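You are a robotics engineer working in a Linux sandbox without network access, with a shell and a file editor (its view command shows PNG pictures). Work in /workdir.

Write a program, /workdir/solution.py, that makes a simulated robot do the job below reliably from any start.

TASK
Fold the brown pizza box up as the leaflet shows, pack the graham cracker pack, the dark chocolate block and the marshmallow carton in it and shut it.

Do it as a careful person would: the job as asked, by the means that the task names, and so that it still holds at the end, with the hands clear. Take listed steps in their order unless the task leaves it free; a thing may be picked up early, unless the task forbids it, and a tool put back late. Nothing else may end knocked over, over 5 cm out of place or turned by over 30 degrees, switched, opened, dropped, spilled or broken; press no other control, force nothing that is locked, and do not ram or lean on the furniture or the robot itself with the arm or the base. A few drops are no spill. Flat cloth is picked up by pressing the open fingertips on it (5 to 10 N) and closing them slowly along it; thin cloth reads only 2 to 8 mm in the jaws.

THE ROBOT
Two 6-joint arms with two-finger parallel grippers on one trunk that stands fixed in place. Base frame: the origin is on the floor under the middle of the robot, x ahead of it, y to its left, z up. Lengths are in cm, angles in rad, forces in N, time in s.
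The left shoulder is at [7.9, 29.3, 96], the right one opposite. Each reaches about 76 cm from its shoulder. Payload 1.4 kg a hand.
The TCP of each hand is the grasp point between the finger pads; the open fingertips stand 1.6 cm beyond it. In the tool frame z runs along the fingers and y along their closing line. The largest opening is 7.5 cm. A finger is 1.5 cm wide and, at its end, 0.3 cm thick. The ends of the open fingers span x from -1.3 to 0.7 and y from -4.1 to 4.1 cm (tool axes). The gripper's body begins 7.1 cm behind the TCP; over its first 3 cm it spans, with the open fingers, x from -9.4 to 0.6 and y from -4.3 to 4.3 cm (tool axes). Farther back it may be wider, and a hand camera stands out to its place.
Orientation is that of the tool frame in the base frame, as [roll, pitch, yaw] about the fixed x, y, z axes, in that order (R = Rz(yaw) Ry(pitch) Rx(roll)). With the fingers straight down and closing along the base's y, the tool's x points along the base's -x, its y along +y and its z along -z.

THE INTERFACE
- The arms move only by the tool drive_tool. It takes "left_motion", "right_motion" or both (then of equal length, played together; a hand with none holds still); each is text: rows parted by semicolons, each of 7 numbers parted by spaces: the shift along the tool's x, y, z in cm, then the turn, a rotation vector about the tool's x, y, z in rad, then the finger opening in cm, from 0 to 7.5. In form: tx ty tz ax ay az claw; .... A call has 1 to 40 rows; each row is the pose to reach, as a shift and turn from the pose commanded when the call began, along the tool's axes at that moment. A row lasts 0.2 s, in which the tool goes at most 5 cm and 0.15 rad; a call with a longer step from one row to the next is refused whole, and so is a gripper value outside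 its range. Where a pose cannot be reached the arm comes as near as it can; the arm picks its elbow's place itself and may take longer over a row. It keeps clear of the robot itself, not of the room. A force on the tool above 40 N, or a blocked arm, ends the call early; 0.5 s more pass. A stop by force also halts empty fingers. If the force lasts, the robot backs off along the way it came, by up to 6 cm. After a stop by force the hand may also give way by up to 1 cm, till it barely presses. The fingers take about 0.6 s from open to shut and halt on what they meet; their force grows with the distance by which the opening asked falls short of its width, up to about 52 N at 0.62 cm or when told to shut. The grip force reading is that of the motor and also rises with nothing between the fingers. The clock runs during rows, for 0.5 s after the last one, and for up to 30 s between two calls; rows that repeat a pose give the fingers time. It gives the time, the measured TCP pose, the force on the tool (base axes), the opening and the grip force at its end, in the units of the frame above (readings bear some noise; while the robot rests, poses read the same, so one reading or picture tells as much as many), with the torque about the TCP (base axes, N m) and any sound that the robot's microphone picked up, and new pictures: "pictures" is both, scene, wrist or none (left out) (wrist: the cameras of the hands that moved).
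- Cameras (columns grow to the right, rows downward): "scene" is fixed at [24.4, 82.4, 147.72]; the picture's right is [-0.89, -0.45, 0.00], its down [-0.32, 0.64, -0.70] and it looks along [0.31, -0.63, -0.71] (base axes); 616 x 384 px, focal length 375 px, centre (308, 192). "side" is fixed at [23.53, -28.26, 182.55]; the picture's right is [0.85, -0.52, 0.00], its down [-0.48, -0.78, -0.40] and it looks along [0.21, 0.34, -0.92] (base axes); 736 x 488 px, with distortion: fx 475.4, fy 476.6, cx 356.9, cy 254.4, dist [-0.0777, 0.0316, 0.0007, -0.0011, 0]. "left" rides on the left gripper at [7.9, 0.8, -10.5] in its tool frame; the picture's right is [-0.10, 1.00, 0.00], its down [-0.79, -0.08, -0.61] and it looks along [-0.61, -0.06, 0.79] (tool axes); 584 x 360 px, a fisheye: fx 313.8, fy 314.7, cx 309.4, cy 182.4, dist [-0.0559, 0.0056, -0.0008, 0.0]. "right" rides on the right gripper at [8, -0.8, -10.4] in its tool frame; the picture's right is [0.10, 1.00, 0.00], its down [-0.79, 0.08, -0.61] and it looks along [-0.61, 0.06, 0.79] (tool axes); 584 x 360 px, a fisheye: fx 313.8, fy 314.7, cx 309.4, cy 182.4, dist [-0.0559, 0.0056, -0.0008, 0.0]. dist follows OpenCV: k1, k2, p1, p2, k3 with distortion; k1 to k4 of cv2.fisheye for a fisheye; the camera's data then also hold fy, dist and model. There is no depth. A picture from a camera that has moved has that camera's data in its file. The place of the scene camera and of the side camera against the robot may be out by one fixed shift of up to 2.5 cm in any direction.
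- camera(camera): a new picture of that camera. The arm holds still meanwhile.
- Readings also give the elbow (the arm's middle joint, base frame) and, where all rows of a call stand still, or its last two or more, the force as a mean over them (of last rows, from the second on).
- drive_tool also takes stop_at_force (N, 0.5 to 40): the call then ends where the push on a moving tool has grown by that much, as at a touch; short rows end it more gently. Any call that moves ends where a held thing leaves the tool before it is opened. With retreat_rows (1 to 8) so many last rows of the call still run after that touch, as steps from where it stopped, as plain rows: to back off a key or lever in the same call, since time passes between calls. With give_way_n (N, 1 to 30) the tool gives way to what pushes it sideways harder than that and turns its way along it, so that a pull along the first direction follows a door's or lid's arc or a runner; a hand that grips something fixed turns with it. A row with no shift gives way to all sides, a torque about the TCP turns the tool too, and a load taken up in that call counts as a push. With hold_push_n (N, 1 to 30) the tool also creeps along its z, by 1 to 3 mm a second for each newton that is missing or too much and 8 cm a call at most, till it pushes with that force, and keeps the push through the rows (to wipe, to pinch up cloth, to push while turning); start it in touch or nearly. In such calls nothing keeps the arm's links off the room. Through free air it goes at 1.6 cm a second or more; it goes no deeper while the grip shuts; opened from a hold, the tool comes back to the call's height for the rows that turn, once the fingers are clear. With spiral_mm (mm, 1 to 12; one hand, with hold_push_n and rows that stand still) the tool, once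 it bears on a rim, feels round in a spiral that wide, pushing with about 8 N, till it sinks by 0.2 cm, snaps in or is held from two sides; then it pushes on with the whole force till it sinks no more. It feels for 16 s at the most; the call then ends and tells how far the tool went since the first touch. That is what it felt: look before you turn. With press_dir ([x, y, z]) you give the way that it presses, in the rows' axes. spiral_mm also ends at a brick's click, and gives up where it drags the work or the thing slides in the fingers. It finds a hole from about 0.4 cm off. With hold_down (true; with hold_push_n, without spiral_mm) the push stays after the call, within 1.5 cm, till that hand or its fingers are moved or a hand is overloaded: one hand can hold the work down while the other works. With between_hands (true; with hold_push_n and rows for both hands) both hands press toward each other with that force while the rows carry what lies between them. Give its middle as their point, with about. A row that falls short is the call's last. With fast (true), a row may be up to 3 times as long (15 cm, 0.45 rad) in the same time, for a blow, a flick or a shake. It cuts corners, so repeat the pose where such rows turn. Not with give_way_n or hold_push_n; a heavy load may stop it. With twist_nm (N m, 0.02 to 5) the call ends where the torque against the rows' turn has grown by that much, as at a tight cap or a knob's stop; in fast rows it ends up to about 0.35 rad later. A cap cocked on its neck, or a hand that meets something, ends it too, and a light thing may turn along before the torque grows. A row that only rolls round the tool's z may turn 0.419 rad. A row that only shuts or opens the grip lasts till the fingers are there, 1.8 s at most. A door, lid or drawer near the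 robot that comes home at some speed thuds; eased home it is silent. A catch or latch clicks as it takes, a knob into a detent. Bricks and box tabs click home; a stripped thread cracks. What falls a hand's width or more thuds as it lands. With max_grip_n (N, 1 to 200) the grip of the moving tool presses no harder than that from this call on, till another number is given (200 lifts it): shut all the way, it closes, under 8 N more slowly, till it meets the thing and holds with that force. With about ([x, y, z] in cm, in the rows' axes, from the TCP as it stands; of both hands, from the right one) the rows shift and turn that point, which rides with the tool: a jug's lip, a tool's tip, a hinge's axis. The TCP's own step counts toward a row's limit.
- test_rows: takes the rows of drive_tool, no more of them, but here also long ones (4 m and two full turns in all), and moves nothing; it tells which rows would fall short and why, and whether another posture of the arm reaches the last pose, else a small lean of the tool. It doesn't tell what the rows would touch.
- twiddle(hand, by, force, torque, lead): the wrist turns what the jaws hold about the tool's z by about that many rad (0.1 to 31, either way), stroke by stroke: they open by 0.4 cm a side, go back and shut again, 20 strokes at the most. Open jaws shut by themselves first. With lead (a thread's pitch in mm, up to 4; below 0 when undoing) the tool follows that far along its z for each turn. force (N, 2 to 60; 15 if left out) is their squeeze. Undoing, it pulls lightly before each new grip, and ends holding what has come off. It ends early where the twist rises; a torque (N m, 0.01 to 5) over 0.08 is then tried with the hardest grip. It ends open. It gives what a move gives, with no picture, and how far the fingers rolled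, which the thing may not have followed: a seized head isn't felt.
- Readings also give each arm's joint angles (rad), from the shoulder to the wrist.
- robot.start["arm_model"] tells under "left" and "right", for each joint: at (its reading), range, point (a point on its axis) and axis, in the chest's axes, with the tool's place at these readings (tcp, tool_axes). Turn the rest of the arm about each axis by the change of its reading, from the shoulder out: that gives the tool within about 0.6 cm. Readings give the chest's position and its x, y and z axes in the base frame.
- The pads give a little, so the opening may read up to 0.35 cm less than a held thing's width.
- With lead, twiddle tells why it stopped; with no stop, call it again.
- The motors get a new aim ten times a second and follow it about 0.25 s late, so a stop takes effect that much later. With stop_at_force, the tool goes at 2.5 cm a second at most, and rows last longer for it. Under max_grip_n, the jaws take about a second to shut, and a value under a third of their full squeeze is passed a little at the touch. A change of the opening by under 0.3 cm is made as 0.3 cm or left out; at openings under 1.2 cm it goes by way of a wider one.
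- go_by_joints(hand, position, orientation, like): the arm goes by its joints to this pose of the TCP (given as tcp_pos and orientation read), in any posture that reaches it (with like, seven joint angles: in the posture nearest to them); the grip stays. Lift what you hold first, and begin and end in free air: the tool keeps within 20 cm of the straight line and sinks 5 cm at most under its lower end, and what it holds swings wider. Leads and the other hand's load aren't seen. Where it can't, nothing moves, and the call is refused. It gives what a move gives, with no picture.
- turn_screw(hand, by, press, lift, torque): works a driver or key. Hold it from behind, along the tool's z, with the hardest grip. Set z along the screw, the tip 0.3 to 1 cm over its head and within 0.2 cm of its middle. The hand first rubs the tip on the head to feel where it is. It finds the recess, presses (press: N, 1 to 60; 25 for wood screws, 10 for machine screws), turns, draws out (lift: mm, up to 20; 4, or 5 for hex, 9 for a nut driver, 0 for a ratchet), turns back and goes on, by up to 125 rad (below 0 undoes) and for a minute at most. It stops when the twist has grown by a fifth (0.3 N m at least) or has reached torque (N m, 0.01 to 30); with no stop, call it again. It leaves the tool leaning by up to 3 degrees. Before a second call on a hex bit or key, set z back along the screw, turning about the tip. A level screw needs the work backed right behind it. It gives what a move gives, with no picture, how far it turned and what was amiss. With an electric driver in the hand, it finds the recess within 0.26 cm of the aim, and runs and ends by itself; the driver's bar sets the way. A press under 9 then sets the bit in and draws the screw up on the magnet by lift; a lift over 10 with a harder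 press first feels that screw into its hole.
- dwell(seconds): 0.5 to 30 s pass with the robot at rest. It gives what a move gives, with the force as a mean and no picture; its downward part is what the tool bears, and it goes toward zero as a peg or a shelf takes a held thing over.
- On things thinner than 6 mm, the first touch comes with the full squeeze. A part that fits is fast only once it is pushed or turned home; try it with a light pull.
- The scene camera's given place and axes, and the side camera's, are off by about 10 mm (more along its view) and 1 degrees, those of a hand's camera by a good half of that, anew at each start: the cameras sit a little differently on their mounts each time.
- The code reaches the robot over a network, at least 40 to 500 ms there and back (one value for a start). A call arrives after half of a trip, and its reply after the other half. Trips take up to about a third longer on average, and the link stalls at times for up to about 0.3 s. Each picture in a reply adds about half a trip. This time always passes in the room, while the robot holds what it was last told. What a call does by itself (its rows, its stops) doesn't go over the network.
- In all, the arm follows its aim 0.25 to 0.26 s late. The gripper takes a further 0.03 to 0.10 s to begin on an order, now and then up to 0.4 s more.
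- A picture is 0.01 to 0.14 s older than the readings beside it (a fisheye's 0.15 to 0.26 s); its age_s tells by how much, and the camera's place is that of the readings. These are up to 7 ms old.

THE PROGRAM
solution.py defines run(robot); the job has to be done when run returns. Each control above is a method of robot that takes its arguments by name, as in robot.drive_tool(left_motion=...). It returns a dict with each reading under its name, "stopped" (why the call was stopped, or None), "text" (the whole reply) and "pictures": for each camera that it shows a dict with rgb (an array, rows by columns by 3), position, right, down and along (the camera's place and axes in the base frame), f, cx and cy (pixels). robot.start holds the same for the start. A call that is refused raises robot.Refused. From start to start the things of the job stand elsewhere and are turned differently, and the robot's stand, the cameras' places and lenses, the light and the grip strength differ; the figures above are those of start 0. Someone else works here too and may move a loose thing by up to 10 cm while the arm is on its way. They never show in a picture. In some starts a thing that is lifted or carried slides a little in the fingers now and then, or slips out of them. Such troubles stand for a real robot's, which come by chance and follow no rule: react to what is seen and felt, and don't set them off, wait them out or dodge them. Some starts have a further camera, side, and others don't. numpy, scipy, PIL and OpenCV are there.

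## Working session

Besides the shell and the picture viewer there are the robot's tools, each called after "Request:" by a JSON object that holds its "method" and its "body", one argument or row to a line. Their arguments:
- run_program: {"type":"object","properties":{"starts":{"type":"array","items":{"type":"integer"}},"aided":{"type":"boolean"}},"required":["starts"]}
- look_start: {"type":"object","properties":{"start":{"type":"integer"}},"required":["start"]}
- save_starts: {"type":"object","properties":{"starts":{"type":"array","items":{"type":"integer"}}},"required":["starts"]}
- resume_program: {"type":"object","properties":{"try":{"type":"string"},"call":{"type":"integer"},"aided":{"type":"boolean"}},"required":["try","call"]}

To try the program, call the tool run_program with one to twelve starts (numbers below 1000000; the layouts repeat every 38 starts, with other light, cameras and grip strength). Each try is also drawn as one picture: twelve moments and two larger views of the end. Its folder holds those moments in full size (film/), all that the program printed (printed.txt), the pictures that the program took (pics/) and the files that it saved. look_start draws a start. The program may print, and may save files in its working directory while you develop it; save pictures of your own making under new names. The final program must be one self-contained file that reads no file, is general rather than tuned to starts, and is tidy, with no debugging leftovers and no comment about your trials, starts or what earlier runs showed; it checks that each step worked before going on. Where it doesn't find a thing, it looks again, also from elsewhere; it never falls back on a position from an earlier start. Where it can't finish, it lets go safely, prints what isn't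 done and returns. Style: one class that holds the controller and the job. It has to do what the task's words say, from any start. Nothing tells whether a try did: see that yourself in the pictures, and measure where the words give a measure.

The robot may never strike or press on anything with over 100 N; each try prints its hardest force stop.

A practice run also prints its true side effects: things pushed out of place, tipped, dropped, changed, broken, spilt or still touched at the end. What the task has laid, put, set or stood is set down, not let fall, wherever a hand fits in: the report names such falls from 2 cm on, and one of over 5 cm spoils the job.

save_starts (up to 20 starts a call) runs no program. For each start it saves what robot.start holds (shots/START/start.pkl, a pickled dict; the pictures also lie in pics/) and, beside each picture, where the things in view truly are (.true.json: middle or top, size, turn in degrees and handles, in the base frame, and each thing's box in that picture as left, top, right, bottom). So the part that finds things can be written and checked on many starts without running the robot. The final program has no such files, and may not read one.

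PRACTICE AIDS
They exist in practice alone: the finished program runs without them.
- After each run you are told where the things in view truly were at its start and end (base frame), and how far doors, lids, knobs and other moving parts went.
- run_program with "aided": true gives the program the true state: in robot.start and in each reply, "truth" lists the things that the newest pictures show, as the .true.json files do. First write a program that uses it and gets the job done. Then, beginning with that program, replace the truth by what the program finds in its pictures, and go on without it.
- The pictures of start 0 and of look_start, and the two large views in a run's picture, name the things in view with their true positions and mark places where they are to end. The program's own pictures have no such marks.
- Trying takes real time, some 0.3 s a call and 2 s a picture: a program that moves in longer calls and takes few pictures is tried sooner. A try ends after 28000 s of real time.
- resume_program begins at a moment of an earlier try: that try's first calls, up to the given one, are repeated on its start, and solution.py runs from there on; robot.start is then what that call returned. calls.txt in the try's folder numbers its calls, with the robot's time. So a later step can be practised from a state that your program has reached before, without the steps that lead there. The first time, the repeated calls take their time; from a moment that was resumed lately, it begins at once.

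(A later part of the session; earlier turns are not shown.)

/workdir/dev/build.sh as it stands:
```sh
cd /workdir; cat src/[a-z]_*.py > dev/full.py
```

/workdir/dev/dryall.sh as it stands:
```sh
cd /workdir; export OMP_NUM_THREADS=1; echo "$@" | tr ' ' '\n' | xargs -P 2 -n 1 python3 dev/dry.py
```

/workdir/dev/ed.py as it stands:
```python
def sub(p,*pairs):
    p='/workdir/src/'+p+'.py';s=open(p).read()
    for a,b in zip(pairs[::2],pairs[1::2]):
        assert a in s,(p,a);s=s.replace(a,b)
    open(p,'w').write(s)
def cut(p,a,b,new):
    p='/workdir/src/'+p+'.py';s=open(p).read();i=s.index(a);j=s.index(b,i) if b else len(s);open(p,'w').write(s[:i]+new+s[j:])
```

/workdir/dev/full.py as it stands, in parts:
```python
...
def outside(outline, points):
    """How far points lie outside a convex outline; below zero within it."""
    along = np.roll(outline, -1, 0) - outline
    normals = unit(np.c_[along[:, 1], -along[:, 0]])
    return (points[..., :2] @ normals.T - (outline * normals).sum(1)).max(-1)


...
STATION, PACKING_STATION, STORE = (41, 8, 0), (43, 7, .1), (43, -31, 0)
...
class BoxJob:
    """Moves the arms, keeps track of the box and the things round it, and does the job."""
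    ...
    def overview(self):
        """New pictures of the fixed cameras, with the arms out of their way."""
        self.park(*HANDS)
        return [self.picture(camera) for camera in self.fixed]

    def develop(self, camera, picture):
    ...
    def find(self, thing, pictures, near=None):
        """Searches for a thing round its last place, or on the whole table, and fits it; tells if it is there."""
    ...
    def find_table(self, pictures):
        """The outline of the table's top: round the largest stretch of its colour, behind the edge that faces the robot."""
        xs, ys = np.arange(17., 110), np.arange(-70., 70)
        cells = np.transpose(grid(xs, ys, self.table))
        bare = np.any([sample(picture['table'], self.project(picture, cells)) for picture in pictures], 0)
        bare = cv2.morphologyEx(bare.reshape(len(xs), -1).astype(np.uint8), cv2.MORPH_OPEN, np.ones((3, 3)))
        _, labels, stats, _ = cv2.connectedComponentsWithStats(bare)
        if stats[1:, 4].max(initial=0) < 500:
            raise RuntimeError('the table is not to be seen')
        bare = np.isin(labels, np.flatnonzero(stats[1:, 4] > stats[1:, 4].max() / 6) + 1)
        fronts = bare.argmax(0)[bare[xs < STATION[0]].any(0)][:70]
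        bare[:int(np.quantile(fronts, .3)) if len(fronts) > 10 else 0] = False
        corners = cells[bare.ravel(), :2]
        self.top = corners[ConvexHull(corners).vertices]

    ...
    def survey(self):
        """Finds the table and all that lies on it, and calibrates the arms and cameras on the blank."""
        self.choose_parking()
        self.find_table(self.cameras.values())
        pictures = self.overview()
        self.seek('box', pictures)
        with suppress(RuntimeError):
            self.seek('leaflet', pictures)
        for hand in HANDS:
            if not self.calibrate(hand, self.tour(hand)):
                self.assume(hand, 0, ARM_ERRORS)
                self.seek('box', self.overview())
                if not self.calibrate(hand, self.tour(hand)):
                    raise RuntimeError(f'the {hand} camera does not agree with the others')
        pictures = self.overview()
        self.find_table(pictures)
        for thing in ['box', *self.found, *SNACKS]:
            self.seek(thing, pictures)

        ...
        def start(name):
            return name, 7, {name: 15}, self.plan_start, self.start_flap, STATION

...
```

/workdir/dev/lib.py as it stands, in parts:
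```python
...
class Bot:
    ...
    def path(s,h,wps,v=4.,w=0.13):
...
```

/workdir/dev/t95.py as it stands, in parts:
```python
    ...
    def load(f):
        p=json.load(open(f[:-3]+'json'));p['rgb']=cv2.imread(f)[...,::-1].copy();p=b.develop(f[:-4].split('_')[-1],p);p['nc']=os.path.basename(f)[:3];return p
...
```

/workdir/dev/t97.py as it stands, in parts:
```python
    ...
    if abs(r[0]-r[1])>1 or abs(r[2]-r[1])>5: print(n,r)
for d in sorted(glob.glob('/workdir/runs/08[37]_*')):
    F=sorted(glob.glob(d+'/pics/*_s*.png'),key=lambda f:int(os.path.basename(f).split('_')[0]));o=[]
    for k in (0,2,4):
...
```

```bash
cd /workdir/dev; cat > e40.py <<'E'
from ed import *
sub('d_see',"""        fronts = bare.argmax(0)[bare[xs < STATION[0]].any(0)][:70]
        bare[:int(np.quantile(fronts, .3)) if len(fronts) > 10 else 0] = False
""","""        front = int(np.quantile(bare.argmax(0)[bare.any(0) & (ys < ys[bare.any(0)][0] + 70)], .3))
        bare[:front * (xs[front] < STATION[0])] = False
""","""        self.find_table(self.cameras.values())
""","""        self.find_table([*self.cameras.values(), *self.overview()])
""")
E
python3 e40.py; cd ..; bash dev/build.sh; cd dev; cat > t98.py <<'E'
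from rp import *
def edge(b):
    xs=np.arange(15,80.);return int(xs[(outside(b.top,np.c_[xs,0*xs+5])<=0).argmax()])
for d in sorted(glob.glob('/workdir/runs/08[37]_*')):
    F=sorted(glob.glob(d+'/pics/*_s*.png'),key=lambda f:int(os.path.basename(f).split('_')[0]));o=[]
    for blind in (0,1):
        class R: start=start(0)
        b=BoxJob(R);L=lambda F:[b.develop(f[:-4].split('_')[-1],{**json.load(open(f[:-3]+'json')),'rgb':cv2.imread(f)[...,::-1].copy()}) for f in F if not(blind and 'side' in f)]
        b.find_table(L(F[:4]));e=edge(b);P=L(F[2:4]);o+=[e,int(b.find('box',P)),int(b.find('leaflet',P))];b.find_table(L(F[4:6]));o+=[edge(b),'|']
    print(d[14:],*o,flush=True)
E
OMP_NUM_THREADS=1 python3 t98.py
```

```text
083_start81 35 1 1 36 | 27 1 1 27 |
083_start85 29 1 1 29 | 29 1 1 29 |
083_start86 31 1 1 30 | 31 1 0 31 |
083_start87 18 1 1 20 | 19 1 0 20 |
083_start88 24 1 1 25 | 24 1 0 24 |
083_start89 19 1 1 21 | 25 1 1 38 |
083_start90 27 1 1 26 | 27 1 1 27 |
083_start91 29 1 1 29 | 29 1 0 29 |
083_start92 24 1 1 26 | 28 1 1 29 |
083_start94 25 1 1 26 | 25 1 1 25 |
083_start95 24 1 1 24 | 24 1 0 24 |
083_start96 25 1 1 26 | 25 1 1 26 |
087_start173 18 1 1 18 | 18 1 1 18 |
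087_start175 19 1 1 20 | 20 1 1 20 |
087_start177 22 1 1 22 | 24 1 1 23 |
087_start178 21 1 1 21 | 21 1 1 21 |
087_start179 29 1 1 30 | 32 1 1 31 |
087_start180 22 1 1 23 | 22 1 1 22 |
087_start182 26 1 1 26 | 27 1 1 27 |
087_start185 25 1 1 26 | 25 1 1 26 |
087_start186 20 1 1 20 | 21 1 1 21 |
087_start187 30 1 1 32 | 33 0 0 33 |
```

```bash
cd /workdir; cp dev/full.py solution.py; rm -rf src_088; cp -r src src_088; python3 -c "import solution"; rm -rf __pycache__; diff -r src_087 src | grep -c '^[<>]'; bash dev/dryall.sh 37 22
```

```text
30
37 66s elb0.80 @47,2,0.0 [>42,5,0.0] [>40,5,0.2] [>42,8,-0.1] raise:fs=9 [>42,11,0.0] [>42,14,0.2] [>44,8,0.6] [>44,8,0.3] 
22 84s elb0.87 @38,26,-0.5 {mc43,-14>44,-31} {gcp31,-7>40,-19} [dcb63,-6>54,-28,-1.6] [>38,11,-0.5] [>38,8,0.0] [>40,8,-0.1] [>40,11,0.0] [>42,14,0.2] [>46,8,0.6] [>44,8,0.2] [>44,2,0.2] 
```

Request:
{"method": "run_program", "body": {
  "starts": [231,232,245,250,252,256,260,263,264,265],
  "aided": false
}}

```text
start 231: the program ran to its end; ended at 1844 s after 694 calls; force stops 0; side effects: none; picture: runs/089_start231/film.png
truly, at the start (base frame, cm): brown pizza box middle [50.6, 20.5, 74.1], turned 10.0 degrees; graham cracker pack middle [31.6, -4.8, 75.1], turned 108.0 degrees; brown pizza box inside top [50.6, 20.7, 74.3], turned 10.0 degrees; dark chocolate block middle [44.1, -13.4, 74.8], turned 1.0 degrees; marshmallow carton middle [60.2, -6.2, 75.3], turned 179.0 degrees; brown pizza box left side middle [39.4, 18.5, 74.1], turned to -0.0 degrees (shut 90.0, open 0.0); brown pizza box left back ear middle [37.4, 30.1, 74.1], turned to 0.0 degrees (shut 90.0, open 0.0); brown pizza box left front ear middle [41.5, 7.0, 74.1], turned to -0.0 degrees (shut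 90.0, open 0.0); brown pizza box back wall middle [48.6, 32.3, 74.1], turned to -0.0 degrees (shut 90.0, open 0.0); brown pizza box left lid wing middle [36.3, 42.0, 74.1], turned to 0.0 degrees (shut 90.0, open 0.0); brown pizza box front wall middle [52.7, 8.8, 74.1], turned to -0.0 degrees (shut 90.0, open 0.0); brown pizza box lid middle [46.6, 43.5, 74.1], turned to 0.0 degrees (shut 90.0, open 0.0); brown pizza box wall top middle [53.3, 5.7, 74.1], turned to -0.0 degrees (shut 90.0, open 0.0); brown pizza box inner wall middle [53.8, 2.7, 74.1], turned to -0.0 degrees (shut 90.0, open 0.0); brown pizza box right side middle [61.9, 22.5, 74.1], turned to -0.0 degrees (shut 90.0, open 0.0); brown pizza box right back ear middle [59.8, 34.1, 74.1], turned to 0.0 degrees (shut 90.0, open 0.0)
truly, at the end (base frame, cm): brown pizza box back wall middle [39.7, 12.2, 76.9], turned to 89.9 degrees (shut 90.0, open 0.0)
truly, parts that move: brown pizza box left side turns from 90 (shut) to 0 (open) degrees: -0 at the start, -0 to 148.3 on the way, 89.5 at the end; brown pizza box left back ear turns from 90 (shut) to 0 (open) degrees: 0 at the start, -28.3 to 166.2 on the way, 89.6 at the end; brown pizza box left front ear turns from 90 (shut) to 0 (open) degrees: -0 at the start, -27.9 to 166.2 on the way, 89.6 at the end; brown pizza box back wall turns from 90 (shut) to 0 (open) degrees: -0 at the start, -0.6 to 90.5 on the way, 89.9 at the end; brown pizza box left lid wing turns from 90 (shut) to 0 (open) degrees: 0 at the start, 0 to 145.6 on the way, 88.1 at the end; brown pizza box front wall turns from 90 (shut) to 0 (open) degrees: -0 at the start, -0.3 to 90.5 on the way, 89.6 at the end; brown pizza box lid turns from 90 (shut) to 0 (open) degrees: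 0 at the start, -0.2 to 92.3 on the way, 92.3 at the end; brown pizza box wall top turns from 90 (shut) to 0 (open) degrees: -0 at the start, -0.2 to 97.2 on the way, 81 at the end
Starting this step afresh, as the graham cracker pack is not in the fingers as it should be.

start 232: the program ran to its end; ended at 2539 s after 876 calls; force stops 0; side effects: none; picture: runs/089_start232/film.png
truly, at the start (base frame, cm): brown pizza box middle [51.6, 10.8, 74.1], turned 21.0 degrees; graham cracker pack middle [42.8, -15.0, 75.1], turned -99.0 degrees; brown pizza box inside top [51.5, 10.9, 74.3], turned 21.0 degrees; dark chocolate block middle [54.9, -19.6, 74.8], turned 65.0 degrees; marshmallow carton middle [68.5, -27.9, 75.3], turned 10.0 degrees; brown pizza box left side middle [40.9, 6.7, 74.1], turned to -0.0 degrees (shut 90.0, open 0.0); brown pizza box left back ear middle [36.7, 17.7, 74.1], turned to 0.0 degrees (shut 90.0, open 0.0); brown pizza box left front ear middle [45.2, -4.3, 74.1], turned to -0.0 degrees (shut 90.0, open 0.0); brown pizza box left lid wing middle [33.4, 29.2, 74.1], turned to 0.0 degrees (shut 90.0, open 0.0); brown pizza box back wall middle [47.3, 21.9, 74.1], turned to -0.0 degrees (shut 90.0, open 0.0); brown pizza box front wall middle [55.9, -0.3, 74.1], turned to -0.0 degrees (shut 90.0, open 0.0); brown pizza box wall top middle [57.0, -3.2, 74.1], turned to -0.0 degrees (shut 90.0, open 0.0); brown pizza box lid middle [43.2, 32.6, 74.1], turned to -0.0 degrees (shut 90.0, open 0.0); brown pizza box inner wall middle [58.1, -6.1, 74.1], turned to -0.0 degrees (shut 90.0, open 0.0); brown pizza box right side middle [62.2, 14.9, 74.1], turned to -0.0 degrees (shut 90.0, open 0.0); brown pizza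 box right back ear middle [58.0, 25.9, 74.1], turned to 0.0 degrees (shut 90.0, open 0.0)
truly, at the end (base frame, cm): 
truly, parts that move: brown pizza box left side turns from 90 (shut) to 0 (open) degrees: -0 at the start, -0 to 148.3 on the way, 89.7 at the end; brown pizza box left back ear turns from 90 (shut) to 0 (open) degrees: 0 at the start, -28.1 to 165.4 on the way, 89.6 at the end; brown pizza box left front ear turns from 90 (shut) to 0 (open) degrees: -0 at the start, -27.8 to 164.8 on the way, 89.6 at the end; brown pizza box left lid wing turns from 90 (shut) to 0 (open) degrees: 0 at the start, 0 to 154.6 on the way, 92.5 at the end; brown pizza box back wall turns from 90 (shut) to 0 (open) degrees: -0 at the start, -0.5 to 90.5 on the way, 89 at the end; brown pizza box front wall turns from 90 (shut) to 0 (open) degrees: -0 at the start, -0.1 to 90.5 on the way, 89.6 at the end; brown pizza box wall top turns from 90 (shut) to 0 (open) degrees: -0 at the start, -0.2 to 97.2 on the way, 80.3 at the end; brown pizza box lid turns from 90 (shut) to 0 (open) degrees: -0 at the start, -0.2 to 93.2 on the way, 93.2 at the end
Starting this step afresh, as the box is not where it was.

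start 245: the program ran to its end; ended at 1894 s after 720 calls; force stops 0; side effects: none; picture: runs/089_start245/film.png
truly, at the start (base frame, cm): brown pizza box middle [37.2, 10.2, 74.1], turned -15.0 degrees; graham cracker pack middle [59.9, -14.0, 75.1], turned -80.0 degrees; brown pizza box inside top [37.3, 10.3, 74.3], turned -15.0 degrees; dark chocolate block middle [39.3, -29.3, 74.8], turned -132.0 degrees; marshmallow carton middle [52.6, -33.3, 75.3], turned 52.0 degrees; brown pizza box left side middle [26.2, 13.1, 74.1], turned to -0.0 degrees (shut 90.0, open 0.0); brown pizza box front wall middle [34.2, -1.4, 74.1], turned to -0.0 degrees (shut 90.0, open 0.0); brown pizza box left front ear middle [23.2, 1.7, 74.1], turned to -0.0 degrees (shut 90.0, open 0.0); brown pizza box inner wall middle [32.6, -7.3, 74.1], turned to -0.0 degrees (shut 90.0, open 0.0); brown pizza box wall top middle [33.4, -4.4, 74.1], turned to -0.0 degrees (shut 90.0, open 0.0); brown pizza box back wall middle [40.2, 21.7, 74.1], turned to -0.0 degrees (shut 90.0, open 0.0); brown pizza box left back ear middle [29.2, 24.4, 74.1], turned to 0.0 degrees (shut 90.0, open 0.0); brown pizza box right side middle [48.3, 7.3, 74.1], turned to -0.0 degrees (shut 90.0, open 0.0); brown pizza box right front ear middle [45.3, -4.1, 74.1], turned to -0.0 degrees (shut 90.0, open 0.0); brown pizza box right back ear middle [51.2, 18.6, 74.1], turned to 0.0 degrees (shut 90.0, open 0.0); brown pizza box lid middle [43.1, 32.7, 74.1], turned to 0.0 degrees (shut 90.0, open 0.0)
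truly, at the end (base frame, cm): brown pizza box middle [45.4, 7.4, 74.1], turned 33.0 degrees; brown pizza box back wall middle [40.4, 15.2, 76.9], turned to 87.8 degrees (shut 90.0, open 0.0)
truly, parts that move: brown pizza box left side turns from 90 (shut) to 0 (open) degrees: -0 at the start, -0 to 148.2 on the way, 89.7 at the end; brown pizza box front wall turns from 90 (shut) to 0 (open) degrees: -0 at the start, -0.1 to 90.5 on the way, 89.6 at the end; brown pizza box left front ear turns from 90 (shut) to 0 (open) degrees: -0 at the start, -27.8 to 165.3 on the way, 89.6 at the end; brown pizza box inner wall turns from 90 (shut) to 0 (open) degrees: -0 at the start, -0 to 113.3 on the way, 97.8 at the end; brown pizza box wall top turns from 90 (shut) to 0 (open) degrees: -0 at the start, -0.2 to 97.2 on the way, 81.3 at the end; brown pizza box back wall turns from 90 (shut) to 0 (open) degrees: -0 at the start, -0.2 to 87.8 on the way, 87.8 at the end; brown pizza box left back ear turns from 90 (shut) to 0 (open) degrees: 0 at the start, -27.8 to 165.9 on the way, 89.5 at the end; brown pizza box right side turns from 90 (shut) to 0 (open) degrees: -0 at the start, -0 to 144.9 on the way, 89.7 at the end

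start 250: the program ran to its end; ended at 2103 s after 764 calls; force stops 0; side effects: none; picture: runs/089_start250/film.png
truly, at the start (base frame, cm): brown pizza box middle [37.7, 25.7, 74.1], turned -26.0 degrees; graham cracker pack middle [31.3, -6.7, 75.1], turned -60.0 degrees; brown pizza box inside top [37.7, 25.8, 74.3], turned -26.0 degrees; dark chocolate block middle [62.6, -5.9, 74.8], turned -90.0 degrees; marshmallow carton middle [43.0, -14.1, 75.3], turned 104.0 degrees; brown pizza box front wall middle [32.4, 15.0, 74.1], turned to -0.0 degrees (shut 90.0, open 0.0); brown pizza box wall top middle [31.0, 12.2, 74.1], turned to -0.0 degrees (shut 90.0, open 0.0); brown pizza box inner wall middle [29.7, 9.5, 74.1], turned to -0.0 degrees (shut 90.0, open 0.0); brown pizza box right front ear middle [42.7, 10.1, 74.1], turned to -0.0 degrees (shut 90.0, open 0.0); brown pizza box left front ear middle [22.2, 20.2, 74.1], turned to -0.0 degrees (shut 90.0, open 0.0); brown pizza box right side middle [47.9, 20.6, 74.1], turned to -0.0 degrees (shut 90.0, open 0.0); brown pizza box left side middle [27.4, 30.8, 74.1], turned to -0.0 degrees (shut 90.0, open 0.0); brown pizza box back wall middle [43.0, 36.4, 74.1], turned to -0.0 degrees (shut 90.0, open 0.0); brown pizza box right back ear middle [53.1, 31.2, 74.1], turned to 0.0 degrees (shut 90.0, open 0.0); brown pizza box left back ear middle [32.7, 41.3, 74.1], turned to 0.0 degrees (shut 90.0, open 0.0); brown pizza box lid middle [48.0, 46.6, 74.1], turned to 0.0 degrees (shut 90.0, open 0.0)
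truly, at the end (base frame, cm): brown pizza box middle [43.7, 6.9, 74.1], turned 16.0 degrees; brown pizza box back wall middle [41.1, 15.7, 76.9], turned to 89.8 degrees (shut 90.0, open 0.0)
truly, parts that move: brown pizza box front wall turns from 90 (shut) to 0 (open) degrees: -0 at the start, -0.2 to 90.6 on the way, 89.6 at the end; brown pizza box wall top turns from 90 (shut) to 0 (open) degrees: -0 at the start, -0.2 to 97.2 on the way, 80.9 at the end; brown pizza box inner wall turns from 90 (shut) to 0 (open) degrees: -0 at the start, -0 to 113.3 on the way, 98.2 at the end; brown pizza box right front ear turns from 90 (shut) to 0 (open) degrees: -0 at the start, -17.4 to 167.9 on the way, 89.6 at the end; brown pizza box left front ear turns from 90 (shut) to 0 (open) degrees: -0 at the start, -33.6 to 164.8 on the way, 89.6 at the end; brown pizza box right side turns from 90 (shut) to 0 (open) degrees: -0 at the start, -0 to 144.1 on the way, 89.5 at the end; brown pizza box left side turns from 90 (shut) to 0 (open) degrees: -0 at the start, -0 to 149.8 on the way, 89.5 at the end; brown pizza box back wall turns from 90 (shut) to 0 (open) degrees: -0 at the start, -1.5 to 90.5 on the way, 89.8 at the end
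Starting this step afresh, as the graham cracker pack is not in the fingers as it should be.

start 252: the program ran to its end; ended at 1962 s after 768 calls; force stops 0; side effects: none; picture: runs/089_start252/film.png
truly, at the start (base frame, cm): brown pizza box middle [46.1, 24.6, 74.1], turned 33.0 degrees; graham cracker pack middle [44.7, -6.7, 75.1], turned 73.0 degrees; brown pizza box inside top [46.0, 24.8, 74.3], turned 33.0 degrees; dark chocolate block middle [63.9, -0.5, 74.8], turned -40.0 degrees; marshmallow carton middle [64.6, -12.6, 75.3], turned -174.0 degrees; brown pizza box left side middle [36.5, 18.5, 74.1], turned to 0.0 degrees (shut 90.0, open 0.0); brown pizza box left back ear middle [30.2, 28.4, 74.1], turned to 0.0 degrees (shut 90.0, open 0.0); brown pizza box left front ear middle [42.9, 8.6, 74.1], turned to -0.0 degrees (shut 90.0, open 0.0); brown pizza box back wall middle [39.6, 34.7, 74.1], turned to -0.0 degrees (shut 90.0, open 0.0); brown pizza box left lid wing middle [24.6, 38.9, 74.1], turned to 0.0 degrees (shut 90.0, open 0.0); brown pizza box front wall middle [52.6, 14.6, 74.1], turned to -0.0 degrees (shut 90.0, open 0.0); brown pizza box wall top middle [54.2, 12.0, 74.1], turned to -0.0 degrees (shut 90.0, open 0.0); brown pizza box lid middle [33.5, 44.3, 74.1], turned to -0.0 degrees (shut 90.0, open 0.0); brown pizza box inner wall middle [55.9, 9.5, 74.1], turned to -0.0 degrees (shut 90.0, open 0.0); brown pizza box right side middle [55.7, 30.8, 74.1], turned to -0.0 degrees (shut 90.0, open 0.0); brown pizza box right back ear middle [49.3, 40.7, 74.1], turned to 0.0 degrees (shut 90.0, open 0.0)
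truly, at the end (base frame, cm): 
truly, parts that move: brown pizza box left side turns from 90 (shut) to 0 (open) degrees: 0 at the start, 0 to 148.2 on the way, 89.5 at the end; brown pizza box left back ear turns from 90 (shut) to 0 (open) degrees: 0 at the start, -27.9 to 166.3 on the way, 89.6 at the end; brown pizza box left front ear turns from 90 (shut) to 0 (open) degrees: -0 at the start, -27.8 to 166.3 on the way, 89.6 at the end; brown pizza box back wall turns from 90 (shut) to 0 (open) degrees: -0 at the start, -0.4 to 90.5 on the way, 89.9 at the end; brown pizza box left lid wing turns from 90 (shut) to 0 (open) degrees: 0 at the start, 0 to 152.8 on the way, 91.4 at the end; brown pizza box front wall turns from 90 (shut) to 0 (open) degrees: -0 at the start, -0.1 to 90.5 on the way, 89.6 at the end; brown pizza box wall top turns from 90 (shut) to 0 (open) degrees: -0 at the start, -0.4 to 97.1 on the way, 80.9 at the end; brown pizza box lid turns from 90 (shut) to 0 (open) degrees: -0 at the start, -0.4 to 92.3 on the way, 92.3 at the end

start 256: the program ran to its end; ended at 2512 s after 930 calls; force stops 0; side effects: none; picture: runs/089_start256/film.png
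truly, at the start (base frame, cm): brown pizza box middle [34.9, -3.3, 74.1], turned 11.0 degrees; graham cracker pack middle [30.1, -33.3, 75.1], turned -115.0 degrees; brown pizza box inside top [34.9, -3.1, 74.3], turned 11.0 degrees; dark chocolate block middle [52.8, -18.2, 74.8], turned -128.0 degrees; marshmallow carton middle [48.9, -38.7, 75.3], turned 76.0 degrees; brown pizza box left side middle [23.7, -5.5, 74.1], turned to 0.0 degrees (shut 90.0, open 0.0); brown pizza box left back ear middle [21.4, 6.0, 74.1], turned to 0.0 degrees (shut 90.0, open 0.0); brown pizza box back wall middle [32.6, 8.4, 74.1], turned to -0.0 degrees (shut 90.0, open 0.0); brown pizza box left front ear middle [26.0, -17.0, 74.1], turned to -0.0 degrees (shut 90.0, open 0.0); brown pizza box front wall middle [37.2, -15.0, 74.1], turned to -0.0 degrees (shut 90.0, open 0.0); brown pizza box right side middle [46.1, -1.0, 74.1], turned to -0.0 degrees (shut 90.0, open 0.0); brown pizza box wall top middle [37.9, -18.0, 74.1], turned to -0.0 degrees (shut 90.0, open 0.0); brown pizza box inner wall middle [38.5, -21.0, 74.1], turned to -0.0 degrees (shut 90.0, open 0.0); brown pizza box right back ear middle [43.8, 10.5, 74.1], turned to 0.0 degrees (shut 90.0, open 0.0); brown pizza box left lid wing middle [20.1, 17.9, 74.1], turned to 0.0 degrees (shut 90.0, open 0.0); brown pizza box lid middle [30.3, 19.6, 74.1], turned to 0.0 degrees (shut 90.0, open 0.0)
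truly, at the end (base frame, cm): 
truly, parts that move: brown pizza box left side turns from 90 (shut) to 0 (open) degrees: 0 at the start, 0 to 148.1 on the way, 89.7 at the end; brown pizza box left back ear turns from 90 (shut) to 0 (open) degrees: 0 at the start, -27.8 to 166.1 on the way, 89.5 at the end; brown pizza box back wall turns from 90 (shut) to 0 (open) degrees: -0 at the start, -0.8 to 90.5 on the way, 87.8 at the end; brown pizza box left front ear turns from 90 (shut) to 0 (open) degrees: -0 at the start, -27.8 to 165.3 on the way, 89.6 at the end; brown pizza box front wall turns from 90 (shut) to 0 (open) degrees: -0 at the start, -0.1 to 90.5 on the way, 89.6 at the end; brown pizza box right side turns from 90 (shut) to 0 (open) degrees: -0 at the start, -0 to 147 on the way, 89.7 at the end; brown pizza box wall top turns from 90 (shut) to 0 (open) degrees: -0 at the start, -0.1 to 97.1 on the way, 81 at the end; brown pizza box inner wall turns from 90 (shut) to 0 (open) degrees: -0 at the start, -0 to 112.2 on the way, 98.1 at the end
Starting this step afresh, as the right fingers have missed the card.
Starting this step afresh, as the right arm stopped: stopped in row 4 (right hand): the held thing left the tool; the commanded pose is now the measured one.
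Starting this step afresh, as the dark chocolate block is not in the fingers as it should be.

start 260: the program ran to its end; ended at 1954 s after 806 calls; force stops 0; side effects: none; picture: runs/089_start260/film.png
truly, at the start (base frame, cm): brown pizza box middle [31.4, 16.7, 74.1], turned -1.0 degrees; graham cracker pack middle [24.1, -27.1, 75.1], turned 149.0 degrees; brown pizza box inside top [31.4, 16.9, 74.3], turned -1.0 degrees; dark chocolate block middle [35.2, -20.9, 74.8], turned -96.0 degrees; marshmallow carton middle [49.1, -13.5, 75.3], turned 2.0 degrees; brown pizza box left front ear middle [19.9, 5.1, 74.1], turned to -0.0 degrees (shut 90.0, open 0.0); brown pizza box front wall middle [31.3, 4.8, 74.1], turned to -0.0 degrees (shut 90.0, open 0.0); brown pizza box left side middle [20.0, 16.9, 74.1], turned to -0.0 degrees (shut 90.0, open 0.0); brown pizza box wall top middle [31.2, 1.7, 74.1], turned to -0.0 degrees (shut 90.0, open 0.0); brown pizza box inner wall middle [31.2, -1.3, 74.1], turned to -0.0 degrees (shut 90.0, open 0.0); brown pizza box right front ear middle [42.7, 4.8, 74.1], turned to -0.0 degrees (shut 90.0, open 0.0); brown pizza box right side middle [42.8, 16.6, 74.1], turned to -0.0 degrees (shut 90.0, open 0.0); brown pizza box left back ear middle [20.1, 28.6, 74.1], turned to 0.0 degrees (shut 90.0, open 0.0); brown pizza box back wall middle [31.5, 28.7, 74.1], turned to -0.0 degrees (shut 90.0, open 0.0); brown pizza box right back ear middle [42.9, 28.4, 74.1], turned to 0.0 degrees (shut 90.0, open 0.0); brown pizza box lid middle [31.7, 40.1, 74.1], turned to 0.0 degrees (shut 90.0, open 0.0)
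truly, at the end (base frame, cm): brown pizza box middle [39.6, 3.7, 74.1], turned 23.0 degrees; brown pizza box back wall middle [35.9, 12.2, 76.9], turned to 87.8 degrees (shut 90.0, open 0.0)
truly, parts that move: brown pizza box left front ear turns from 90 (shut) to 0 (open) degrees: -0 at the start, -36.8 to 166.3 on the way, 89.6 at the end; brown pizza box front wall turns from 90 (shut) to 0 (open) degrees: -0 at the start, -0.1 to 90.5 on the way, 89.5 at the end; brown pizza box left side turns from 90 (shut) to 0 (open) degrees: -0 at the start, -0 to 150.6 on the way, 89.7 at the end; brown pizza box wall top turns from 90 (shut) to 0 (open) degrees: -0 at the start, -0.1 to 97.4 on the way, 83.5 at the end; brown pizza box inner wall turns from 90 (shut) to 0 (open) degrees: -0 at the start, -0 to 113 on the way, 95.7 at the end; brown pizza box right front ear turns from 90 (shut) to 0 (open) degrees: -0 at the start, -24.8 to 168.1 on the way, 89.6 at the end; brown pizza box right side turns from 90 (shut) to 0 (open) degrees: -0 at the start, -0 to 146.9 on the way, 90.8 at the end; brown pizza box left back ear turns from 90 (shut) to 0 (open) degrees: 0 at the start, -37.2 to 167.1 on the way, 89.5 at the end
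Starting this step afresh, as the left fingers have missed the card.

start 263: the program ran to its end; ended at 1915 s after 711 calls; force stops 3, the hardest at 40 N; side effects: none; picture: runs/089_start263/film.png
truly, at the start (base frame, cm): brown pizza box middle [42.3, 20.1, 74.1], turned -1.0 degrees; graham cracker pack middle [43.7, -22.3, 75.1], turned 87.0 degrees; brown pizza box inside top [42.3, 20.2, 74.3], turned -1.0 degrees; dark chocolate block middle [68.4, -4.0, 74.8], turned -36.0 degrees; marshmallow carton middle [56.6, -17.1, 75.3], turned 66.0 degrees; brown pizza box left front ear middle [30.7, 8.5, 74.1], turned to -0.0 degrees (shut 90.0, open 0.0); brown pizza box left side middle [30.8, 20.2, 74.1], turned to -0.0 degrees (shut 90.0, open 0.0); brown pizza box front wall middle [42.1, 8.1, 74.1], turned to -0.0 degrees (shut 90.0, open 0.0); brown pizza box wall top middle [42.1, 5.1, 74.1], turned to -0.0 degrees (shut 90.0, open 0.0); brown pizza box inner wall middle [42.0, 2.0, 74.1], turned to -0.0 degrees (shut 90.0, open 0.0); brown pizza box left back ear middle [31.0, 32.0, 74.1], turned to 0.0 degrees (shut 90.0, open 0.0); brown pizza box right front ear middle [53.5, 8.2, 74.1], turned to -0.0 degrees (shut 90.0, open 0.0); brown pizza box back wall middle [42.4, 32.0, 74.1], turned to -0.0 degrees (shut 90.0, open 0.0); brown pizza box right side middle [53.7, 19.9, 74.1], turned to -0.0 degrees (shut 90.0, open 0.0); brown pizza box right back ear middle [53.8, 31.7, 74.1], turned to 0.0 degrees (shut 90.0, open 0.0); brown pizza box left lid wing middle [32.2, 43.9, 74.1], turned to 0.0 degrees (shut 90.0, open 0.0)
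truly, at the end (base frame, cm): brown pizza box middle [44.0, 7.3, 74.1], turned 35.0 degrees; graham cracker pack middle [43.7, -22.3, 75.1], turned 87.0 degrees; brown pizza box inside top [43.9, 7.5, 74.3], turned 35.0 degrees; dark chocolate block middle [68.9, -2.9, 74.8], turned -44.0 degrees; marshmallow carton middle [42.3, -33.6, 75.3], turned 0.0 degrees; brown pizza box lid flap middle [27.3, 31.2, 86.9], turned to 66.8 degrees (shut 90.0, open 0.0); brown pizza box right lid wing middle [38.6, 29.3, 82.4], turned to 90.9 degrees (shut 90.0, open 0.0); brown pizza box lid middle [31.4, 25.3, 80.3], turned to 9.8 degrees (shut 90.0, open 0.0); brown pizza box left lid wing middle [25.2, 20.0, 82.4], turned to 92.0 degrees (shut 90.0, open 0.0); brown pizza box back wall middle [37.2, 17.0, 75.1], turned to 20.0 degrees (shut 90.0, open 0.0); brown pizza box right back ear middle [43.6, 18.0, 77.0], turned to 87.9 degrees (shut 90.0, open 0.0); brown pizza box left back ear middle [34.1, 11.4, 76.9], turned to 87.7 degrees (shut 90.0, open 0.0)
truly, parts that move: brown pizza box left front ear turns from 90 (shut) to 0 (open) degrees: -0 at the start, -31.9 to 166.1 on the way, 89.6 at the end; brown pizza box left side turns from 90 (shut) to 0 (open) degrees: -0 at the start, -0 to 149.3 on the way, 89.1 at the end; brown pizza box front wall turns from 90 (shut) to 0 (open) degrees: -0 at the start, -0.1 to 90.5 on the way, 89.6 at the end; brown pizza box wall top turns from 90 (shut) to 0 (open) degrees: -0 at the start, -0.2 to 98.2 on the way, 80.1 at the end; brown pizza box inner wall turns from 90 (shut) to 0 (open) degrees: -0 at the start, -0 to 113.4 on the way, 99 at the end; brown pizza box left back ear turns from 90 (shut) to 0 (open) degrees: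 0 at the start, -32.4 to 165.9 on the way, 87.7 at the end; brown pizza box right front ear turns from 90 (shut) to 0 (open) degrees: -0 at the start, -24.4 to 167.3 on the way, 89.6 at the end; brown pizza box back wall turns from 90 (shut) to 0 (open) degrees: -0 at the start, -0.4 to 90.5 on the way, 20 at the end
Starting this step afresh, as the right arm stopped: stopped in row 6 (right hand): the force on the tool passed its limit at 40 N (the readings are from after the stop); the commanded pose is now the measured one.
Starting this step afresh, as the right arm stopped: stopped in row 6 (right hand): the force on the tool passed its limit at 40 N (the readings are from after the stop); the commanded pose is now the measured one.
Starting this step afresh, as the right arm stopped: stopped in row 6 (right hand): the force on the tool passed its limit at 40 N (the readings are from after the stop); the commanded pose is now the measured one.
Giving up, as the hands cannot get at the dark chocolate block. Not done: packing the dark chocolate block, packing the marshmallow carton, packing the graham cracker pack, checking what is packed, shutting the lid.

start 264: the program ran to its end; ended at 2252 s after 862 calls; force stops 2, the hardest at 61 N; side effects: none; picture: runs/089_start264/film.png
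truly, at the start (base frame, cm): brown pizza box middle [49.0, 10.1, 74.1], turned 21.0 degrees; graham cracker pack middle [39.4, -21.1, 75.1], turned 156.0 degrees; brown pizza box inside top [48.9, 10.3, 74.3], turned 21.0 degrees; dark chocolate block middle [45.9, -34.7, 74.8], turned -49.0 degrees; marshmallow carton middle [69.8, -5.2, 75.3], turned -126.0 degrees; brown pizza box left front ear middle [42.6, -5.0, 74.1], turned to -0.0 degrees (shut 90.0, open 0.0); brown pizza box left side middle [38.3, 6.0, 74.1], turned to -0.0 degrees (shut 90.0, open 0.0); brown pizza box left back ear middle [34.1, 16.9, 74.1], turned to 0.0 degrees (shut 90.0, open 0.0); brown pizza box inner wall middle [55.5, -6.7, 74.1], turned to -0.0 degrees (shut 90.0, open 0.0); brown pizza box wall top middle [54.4, -3.9, 74.1], turned to -0.0 degrees (shut 90.0, open 0.0); brown pizza box front wall middle [53.3, -1.0, 74.1], turned to -0.0 degrees (shut 90.0, open 0.0); brown pizza box left lid wing middle [30.7, 28.4, 74.1], turned to 0.0 degrees (shut 90.0, open 0.0); brown pizza box back wall middle [44.6, 21.2, 74.1], turned to -0.0 degrees (shut 90.0, open 0.0); brown pizza box lid middle [40.5, 31.8, 74.1], turned to 0.0 degrees (shut 90.0, open 0.0); brown pizza box right front ear middle [63.9, 3.3, 74.1], turned to -0.0 degrees (shut 90.0, open 0.0); brown pizza box right back ear middle [55.3, 25.2, 74.1], turned to 0.0 degrees (shut 90.0, open 0.0)
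truly, at the end (base frame, cm): brown pizza box middle [44.0, 5.1, 74.1], turned 17.0 degrees; graham cracker pack middle [39.3, -21.2, 75.1], turned 155.0 degrees; brown pizza box inside top [44.0, 5.3, 74.3], turned 17.0 degrees; dark chocolate block middle [44.8, 1.2, 75.1], turned 17.0 degrees; marshmallow carton middle [70.0, -5.2, 75.3], turned -126.0 degrees; brown pizza box lid flap middle [35.4, 33.0, 86.8], turned to 66.7 degrees (shut 90.0, open 0.0); brown pizza box left lid wing middle [29.9, 22.8, 82.3], turned to 88.1 degrees (shut 90.0, open 0.0); brown pizza box lid middle [37.6, 26.0, 80.2], turned to 9.8 degrees (shut 90.0, open 0.0); brown pizza box right lid wing middle [45.6, 27.7, 82.3], turned to 89.4 degrees (shut 90.0, open 0.0)
truly, parts that move: brown pizza box left front ear turns from 90 (shut) to 0 (open) degrees: -0 at the start, -28.4 to 165.1 on the way, 89.6 at the end; brown pizza box left side turns from 90 (shut) to 0 (open) degrees: -0 at the start, -0 to 148.5 on the way, 88.8 at the end; brown pizza box left back ear turns from 90 (shut) to 0 (open) degrees: 0 at the start, -28.9 to 165.9 on the way, 87.5 at the end; brown pizza box inner wall turns from 90 (shut) to 0 (open) degrees: -0 at the start, -0 to 114.2 on the way, 98.2 at the end; brown pizza box wall top turns from 90 (shut) to 0 (open) degrees: -0 at the start, -0.2 to 97.2 on the way, 81 at the end; brown pizza box front wall turns from 90 (shut) to 0 (open) degrees: -0 at the start, -0.1 to 90.5 on the way, 89.6 at the end; brown pizza box left lid wing turns from 90 (shut) to 0 (open) degrees: 0 at the start, 0 to 147.6 on the way, 88.1 at the end; brown pizza box back wall turns from 90 (shut) to 0 (open) degrees: -0 at the start, -1.3 to 90.5 on the way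, 19.6 at the end
Starting this step afresh, as the right arm stopped: stopped in row 10 (right hand): the force on the tool passed its limit at 57 N (the readings are from after the stop); the commanded pose is now the measured one.
Starting this step afresh, as the right arm stopped: stopped in row 10 (right hand): the force on the tool passed its limit at 61 N (the readings are from after the stop); the commanded pose is now the measured one.
Giving up, as the hands cannot get at the marshmallow carton. Not done: packing the marshmallow carton, packing the graham cracker pack, checking what is packed, shutting the lid.

start 265: the program ran to its end; ended at 1957 s after 753 calls; force stops 0; side effects: none; picture: runs/089_start265/film.png
truly, at the start (base frame, cm): brown pizza box middle [46.6, 2.2, 74.1], turned 2.0 degrees; graham cracker pack middle [22.1, -27.0, 75.1], turned -92.0 degrees; brown pizza box inside top [46.6, 2.4, 74.3], turned 2.0 degrees; dark chocolate block middle [40.6, -22.0, 74.8], turned -162.0 degrees; marshmallow carton middle [40.9, -37.2, 75.3], turned -142.0 degrees; brown pizza box left side middle [35.2, 1.8, 74.1], turned to -0.0 degrees (shut 90.0, open 0.0); brown pizza box left front ear middle [35.6, -9.9, 74.1], turned to -0.0 degrees (shut 90.0, open 0.0); brown pizza box left back ear middle [34.9, 13.6, 74.1], turned to 0.0 degrees (shut 90.0, open 0.0); brown pizza box front wall middle [47.0, -9.7, 74.1], turned to -0.0 degrees (shut 90.0, open 0.0); brown pizza box wall top middle [47.1, -12.8, 74.1], turned to -0.0 degrees (shut 90.0, open 0.0); brown pizza box back wall middle [46.3, 14.1, 74.1], turned to -0.0 degrees (shut 90.0, open 0.0); brown pizza box inner wall middle [47.2, -15.9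, 74.1], turned to -0.0 degrees (shut 90.0, open 0.0); brown pizza box left lid wing middle [35.6, 25.5, 74.1], turned to 0.0 degrees (shut 90.0, open 0.0); brown pizza box right side middle [58.1, 2.5, 74.1], turned to -0.0 degrees (shut 90.0, open 0.0); brown pizza box right front ear middle [58.4, -9.2, 74.1], turned to -0.0 degrees (shut 90.0, open 0.0); brown pizza box lid middle [46.0, 25.5, 74.1], turned to 0.0 degrees (shut 90.0, open 0.0)
truly, at the end (base frame, cm): brown pizza box middle [50.5, 7.9, 74.1], turned 19.0 degrees; graham cracker pack middle [22.2, -26.5, 75.1], turned -91.0 degrees; brown pizza box inside top [50.4, 8.1, 74.3], turned 19.0 degrees; dark chocolate block middle [51.6, 3.4, 75.1], turned -160.0 degrees; marshmallow carton middle [50.2, 7.8, 75.6], turned -161.0 degrees; brown pizza box lid flap middle [40.8, 35.7, 86.4], turned to 66.1 degrees (shut 90.0, open 0.0)
truly, parts that move: brown pizza box left side turns from 90 (shut) to 0 (open) degrees: -0 at the start, -0 to 148.9 on the way, 88.9 at the end; brown pizza box left front ear turns from 90 (shut) to 0 (open) degrees: -0 at the start, -30.3 to 165.3 on the way, 89.6 at the end; brown pizza box left back ear turns from 90 (shut) to 0 (open) degrees: 0 at the start, -30.8 to 165.6 on the way, 87 at the end; brown pizza box front wall turns from 90 (shut) to 0 (open) degrees: -0 at the start, -0.1 to 90.5 on the way, 89.5 at the end; brown pizza box wall top turns from 90 (shut) to 0 (open) degrees: -0 at the start, -0.2 to 97.5 on the way, 81.5 at the end; brown pizza box back wall turns from 90 (shut) to 0 (open) degrees: -0 at the start, -1.5 to 90.5 on the way, 18.8 at the end; brown pizza box inner wall turns from 90 (shut) to 0 (open) degrees: -0 at the start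, -0 to 114.1 on the way, 97.6 at the end; brown pizza box left lid wing turns from 90 (shut) to 0 (open) degrees: 0 at the start, 0 to 152.4 on the way, 91.2 at the end
Starting this step afresh, as the right arm stopped: stopped in row 1 (right hand): the held thing left the tool; the commanded pose is now the measured one.
Starting this step afresh, as the right arm stopped: out of reach.
Starting this step afresh, as the right arm stopped: out of reach.
Starting this step afresh, as the right arm stopped: out of reach.
Starting this step afresh, as the right arm stopped: out of reach.
Giving up, as the graham cracker pack does not get into the box. Not done: packing the graham cracker pack, checking what is packed, shutting the lid.
```

```bash
cd /workdir; ls; ls runs | tail -15; wc -l src/*; cat runs/089_start263/printed.txt | tail -30
```

```text
dev
pics
runs
shots
solution.py
src
src_081
src_082
src_083
src_087
src_088
src_old
start0
view
087_start180
087_start182
087_start185
087_start186
087_start187
089_start231
089_start232
089_start245
089_start250
089_start252
089_start256
089_start260
089_start263
089_start264
089_start265
   319 src/a_head.py
   108 src/b_view.py
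   367 src/c_rig.py
   367 src/d_see.py
   205 src/e_fold.py
    46 src/f_ears.py
   131 src/g_front.py
   111 src/h_lid.py
   134 src/i_pack.py
    90 src/j_shut.py
   228 src/k_job.py
  2106 total
Starting this step afresh, as the right arm stopped: stopped in row 6 (right hand): the force on the tool passed its limit at 40 N (the readings are from after the stop); the commanded pose is now the measured one.
Starting this step afresh, as the right arm stopped: stopped in row 6 (right hand): the force on the tool passed its limit at 40 N (the readings are from after the stop); the commanded pose is now the measured one.
Starting this step afresh, as the right arm stopped: stopped in row 6 (right hand): the force on the tool passed its limit at 40 N (the readings are from after the stop); the commanded pose is now the measured one.
Giving up, as the hands cannot get at the dark chocolate block. Not done: packing the dark chocolate block, packing the marshmallow carton, packing the graham cracker pack, checking what is packed, shutting the lid.
```

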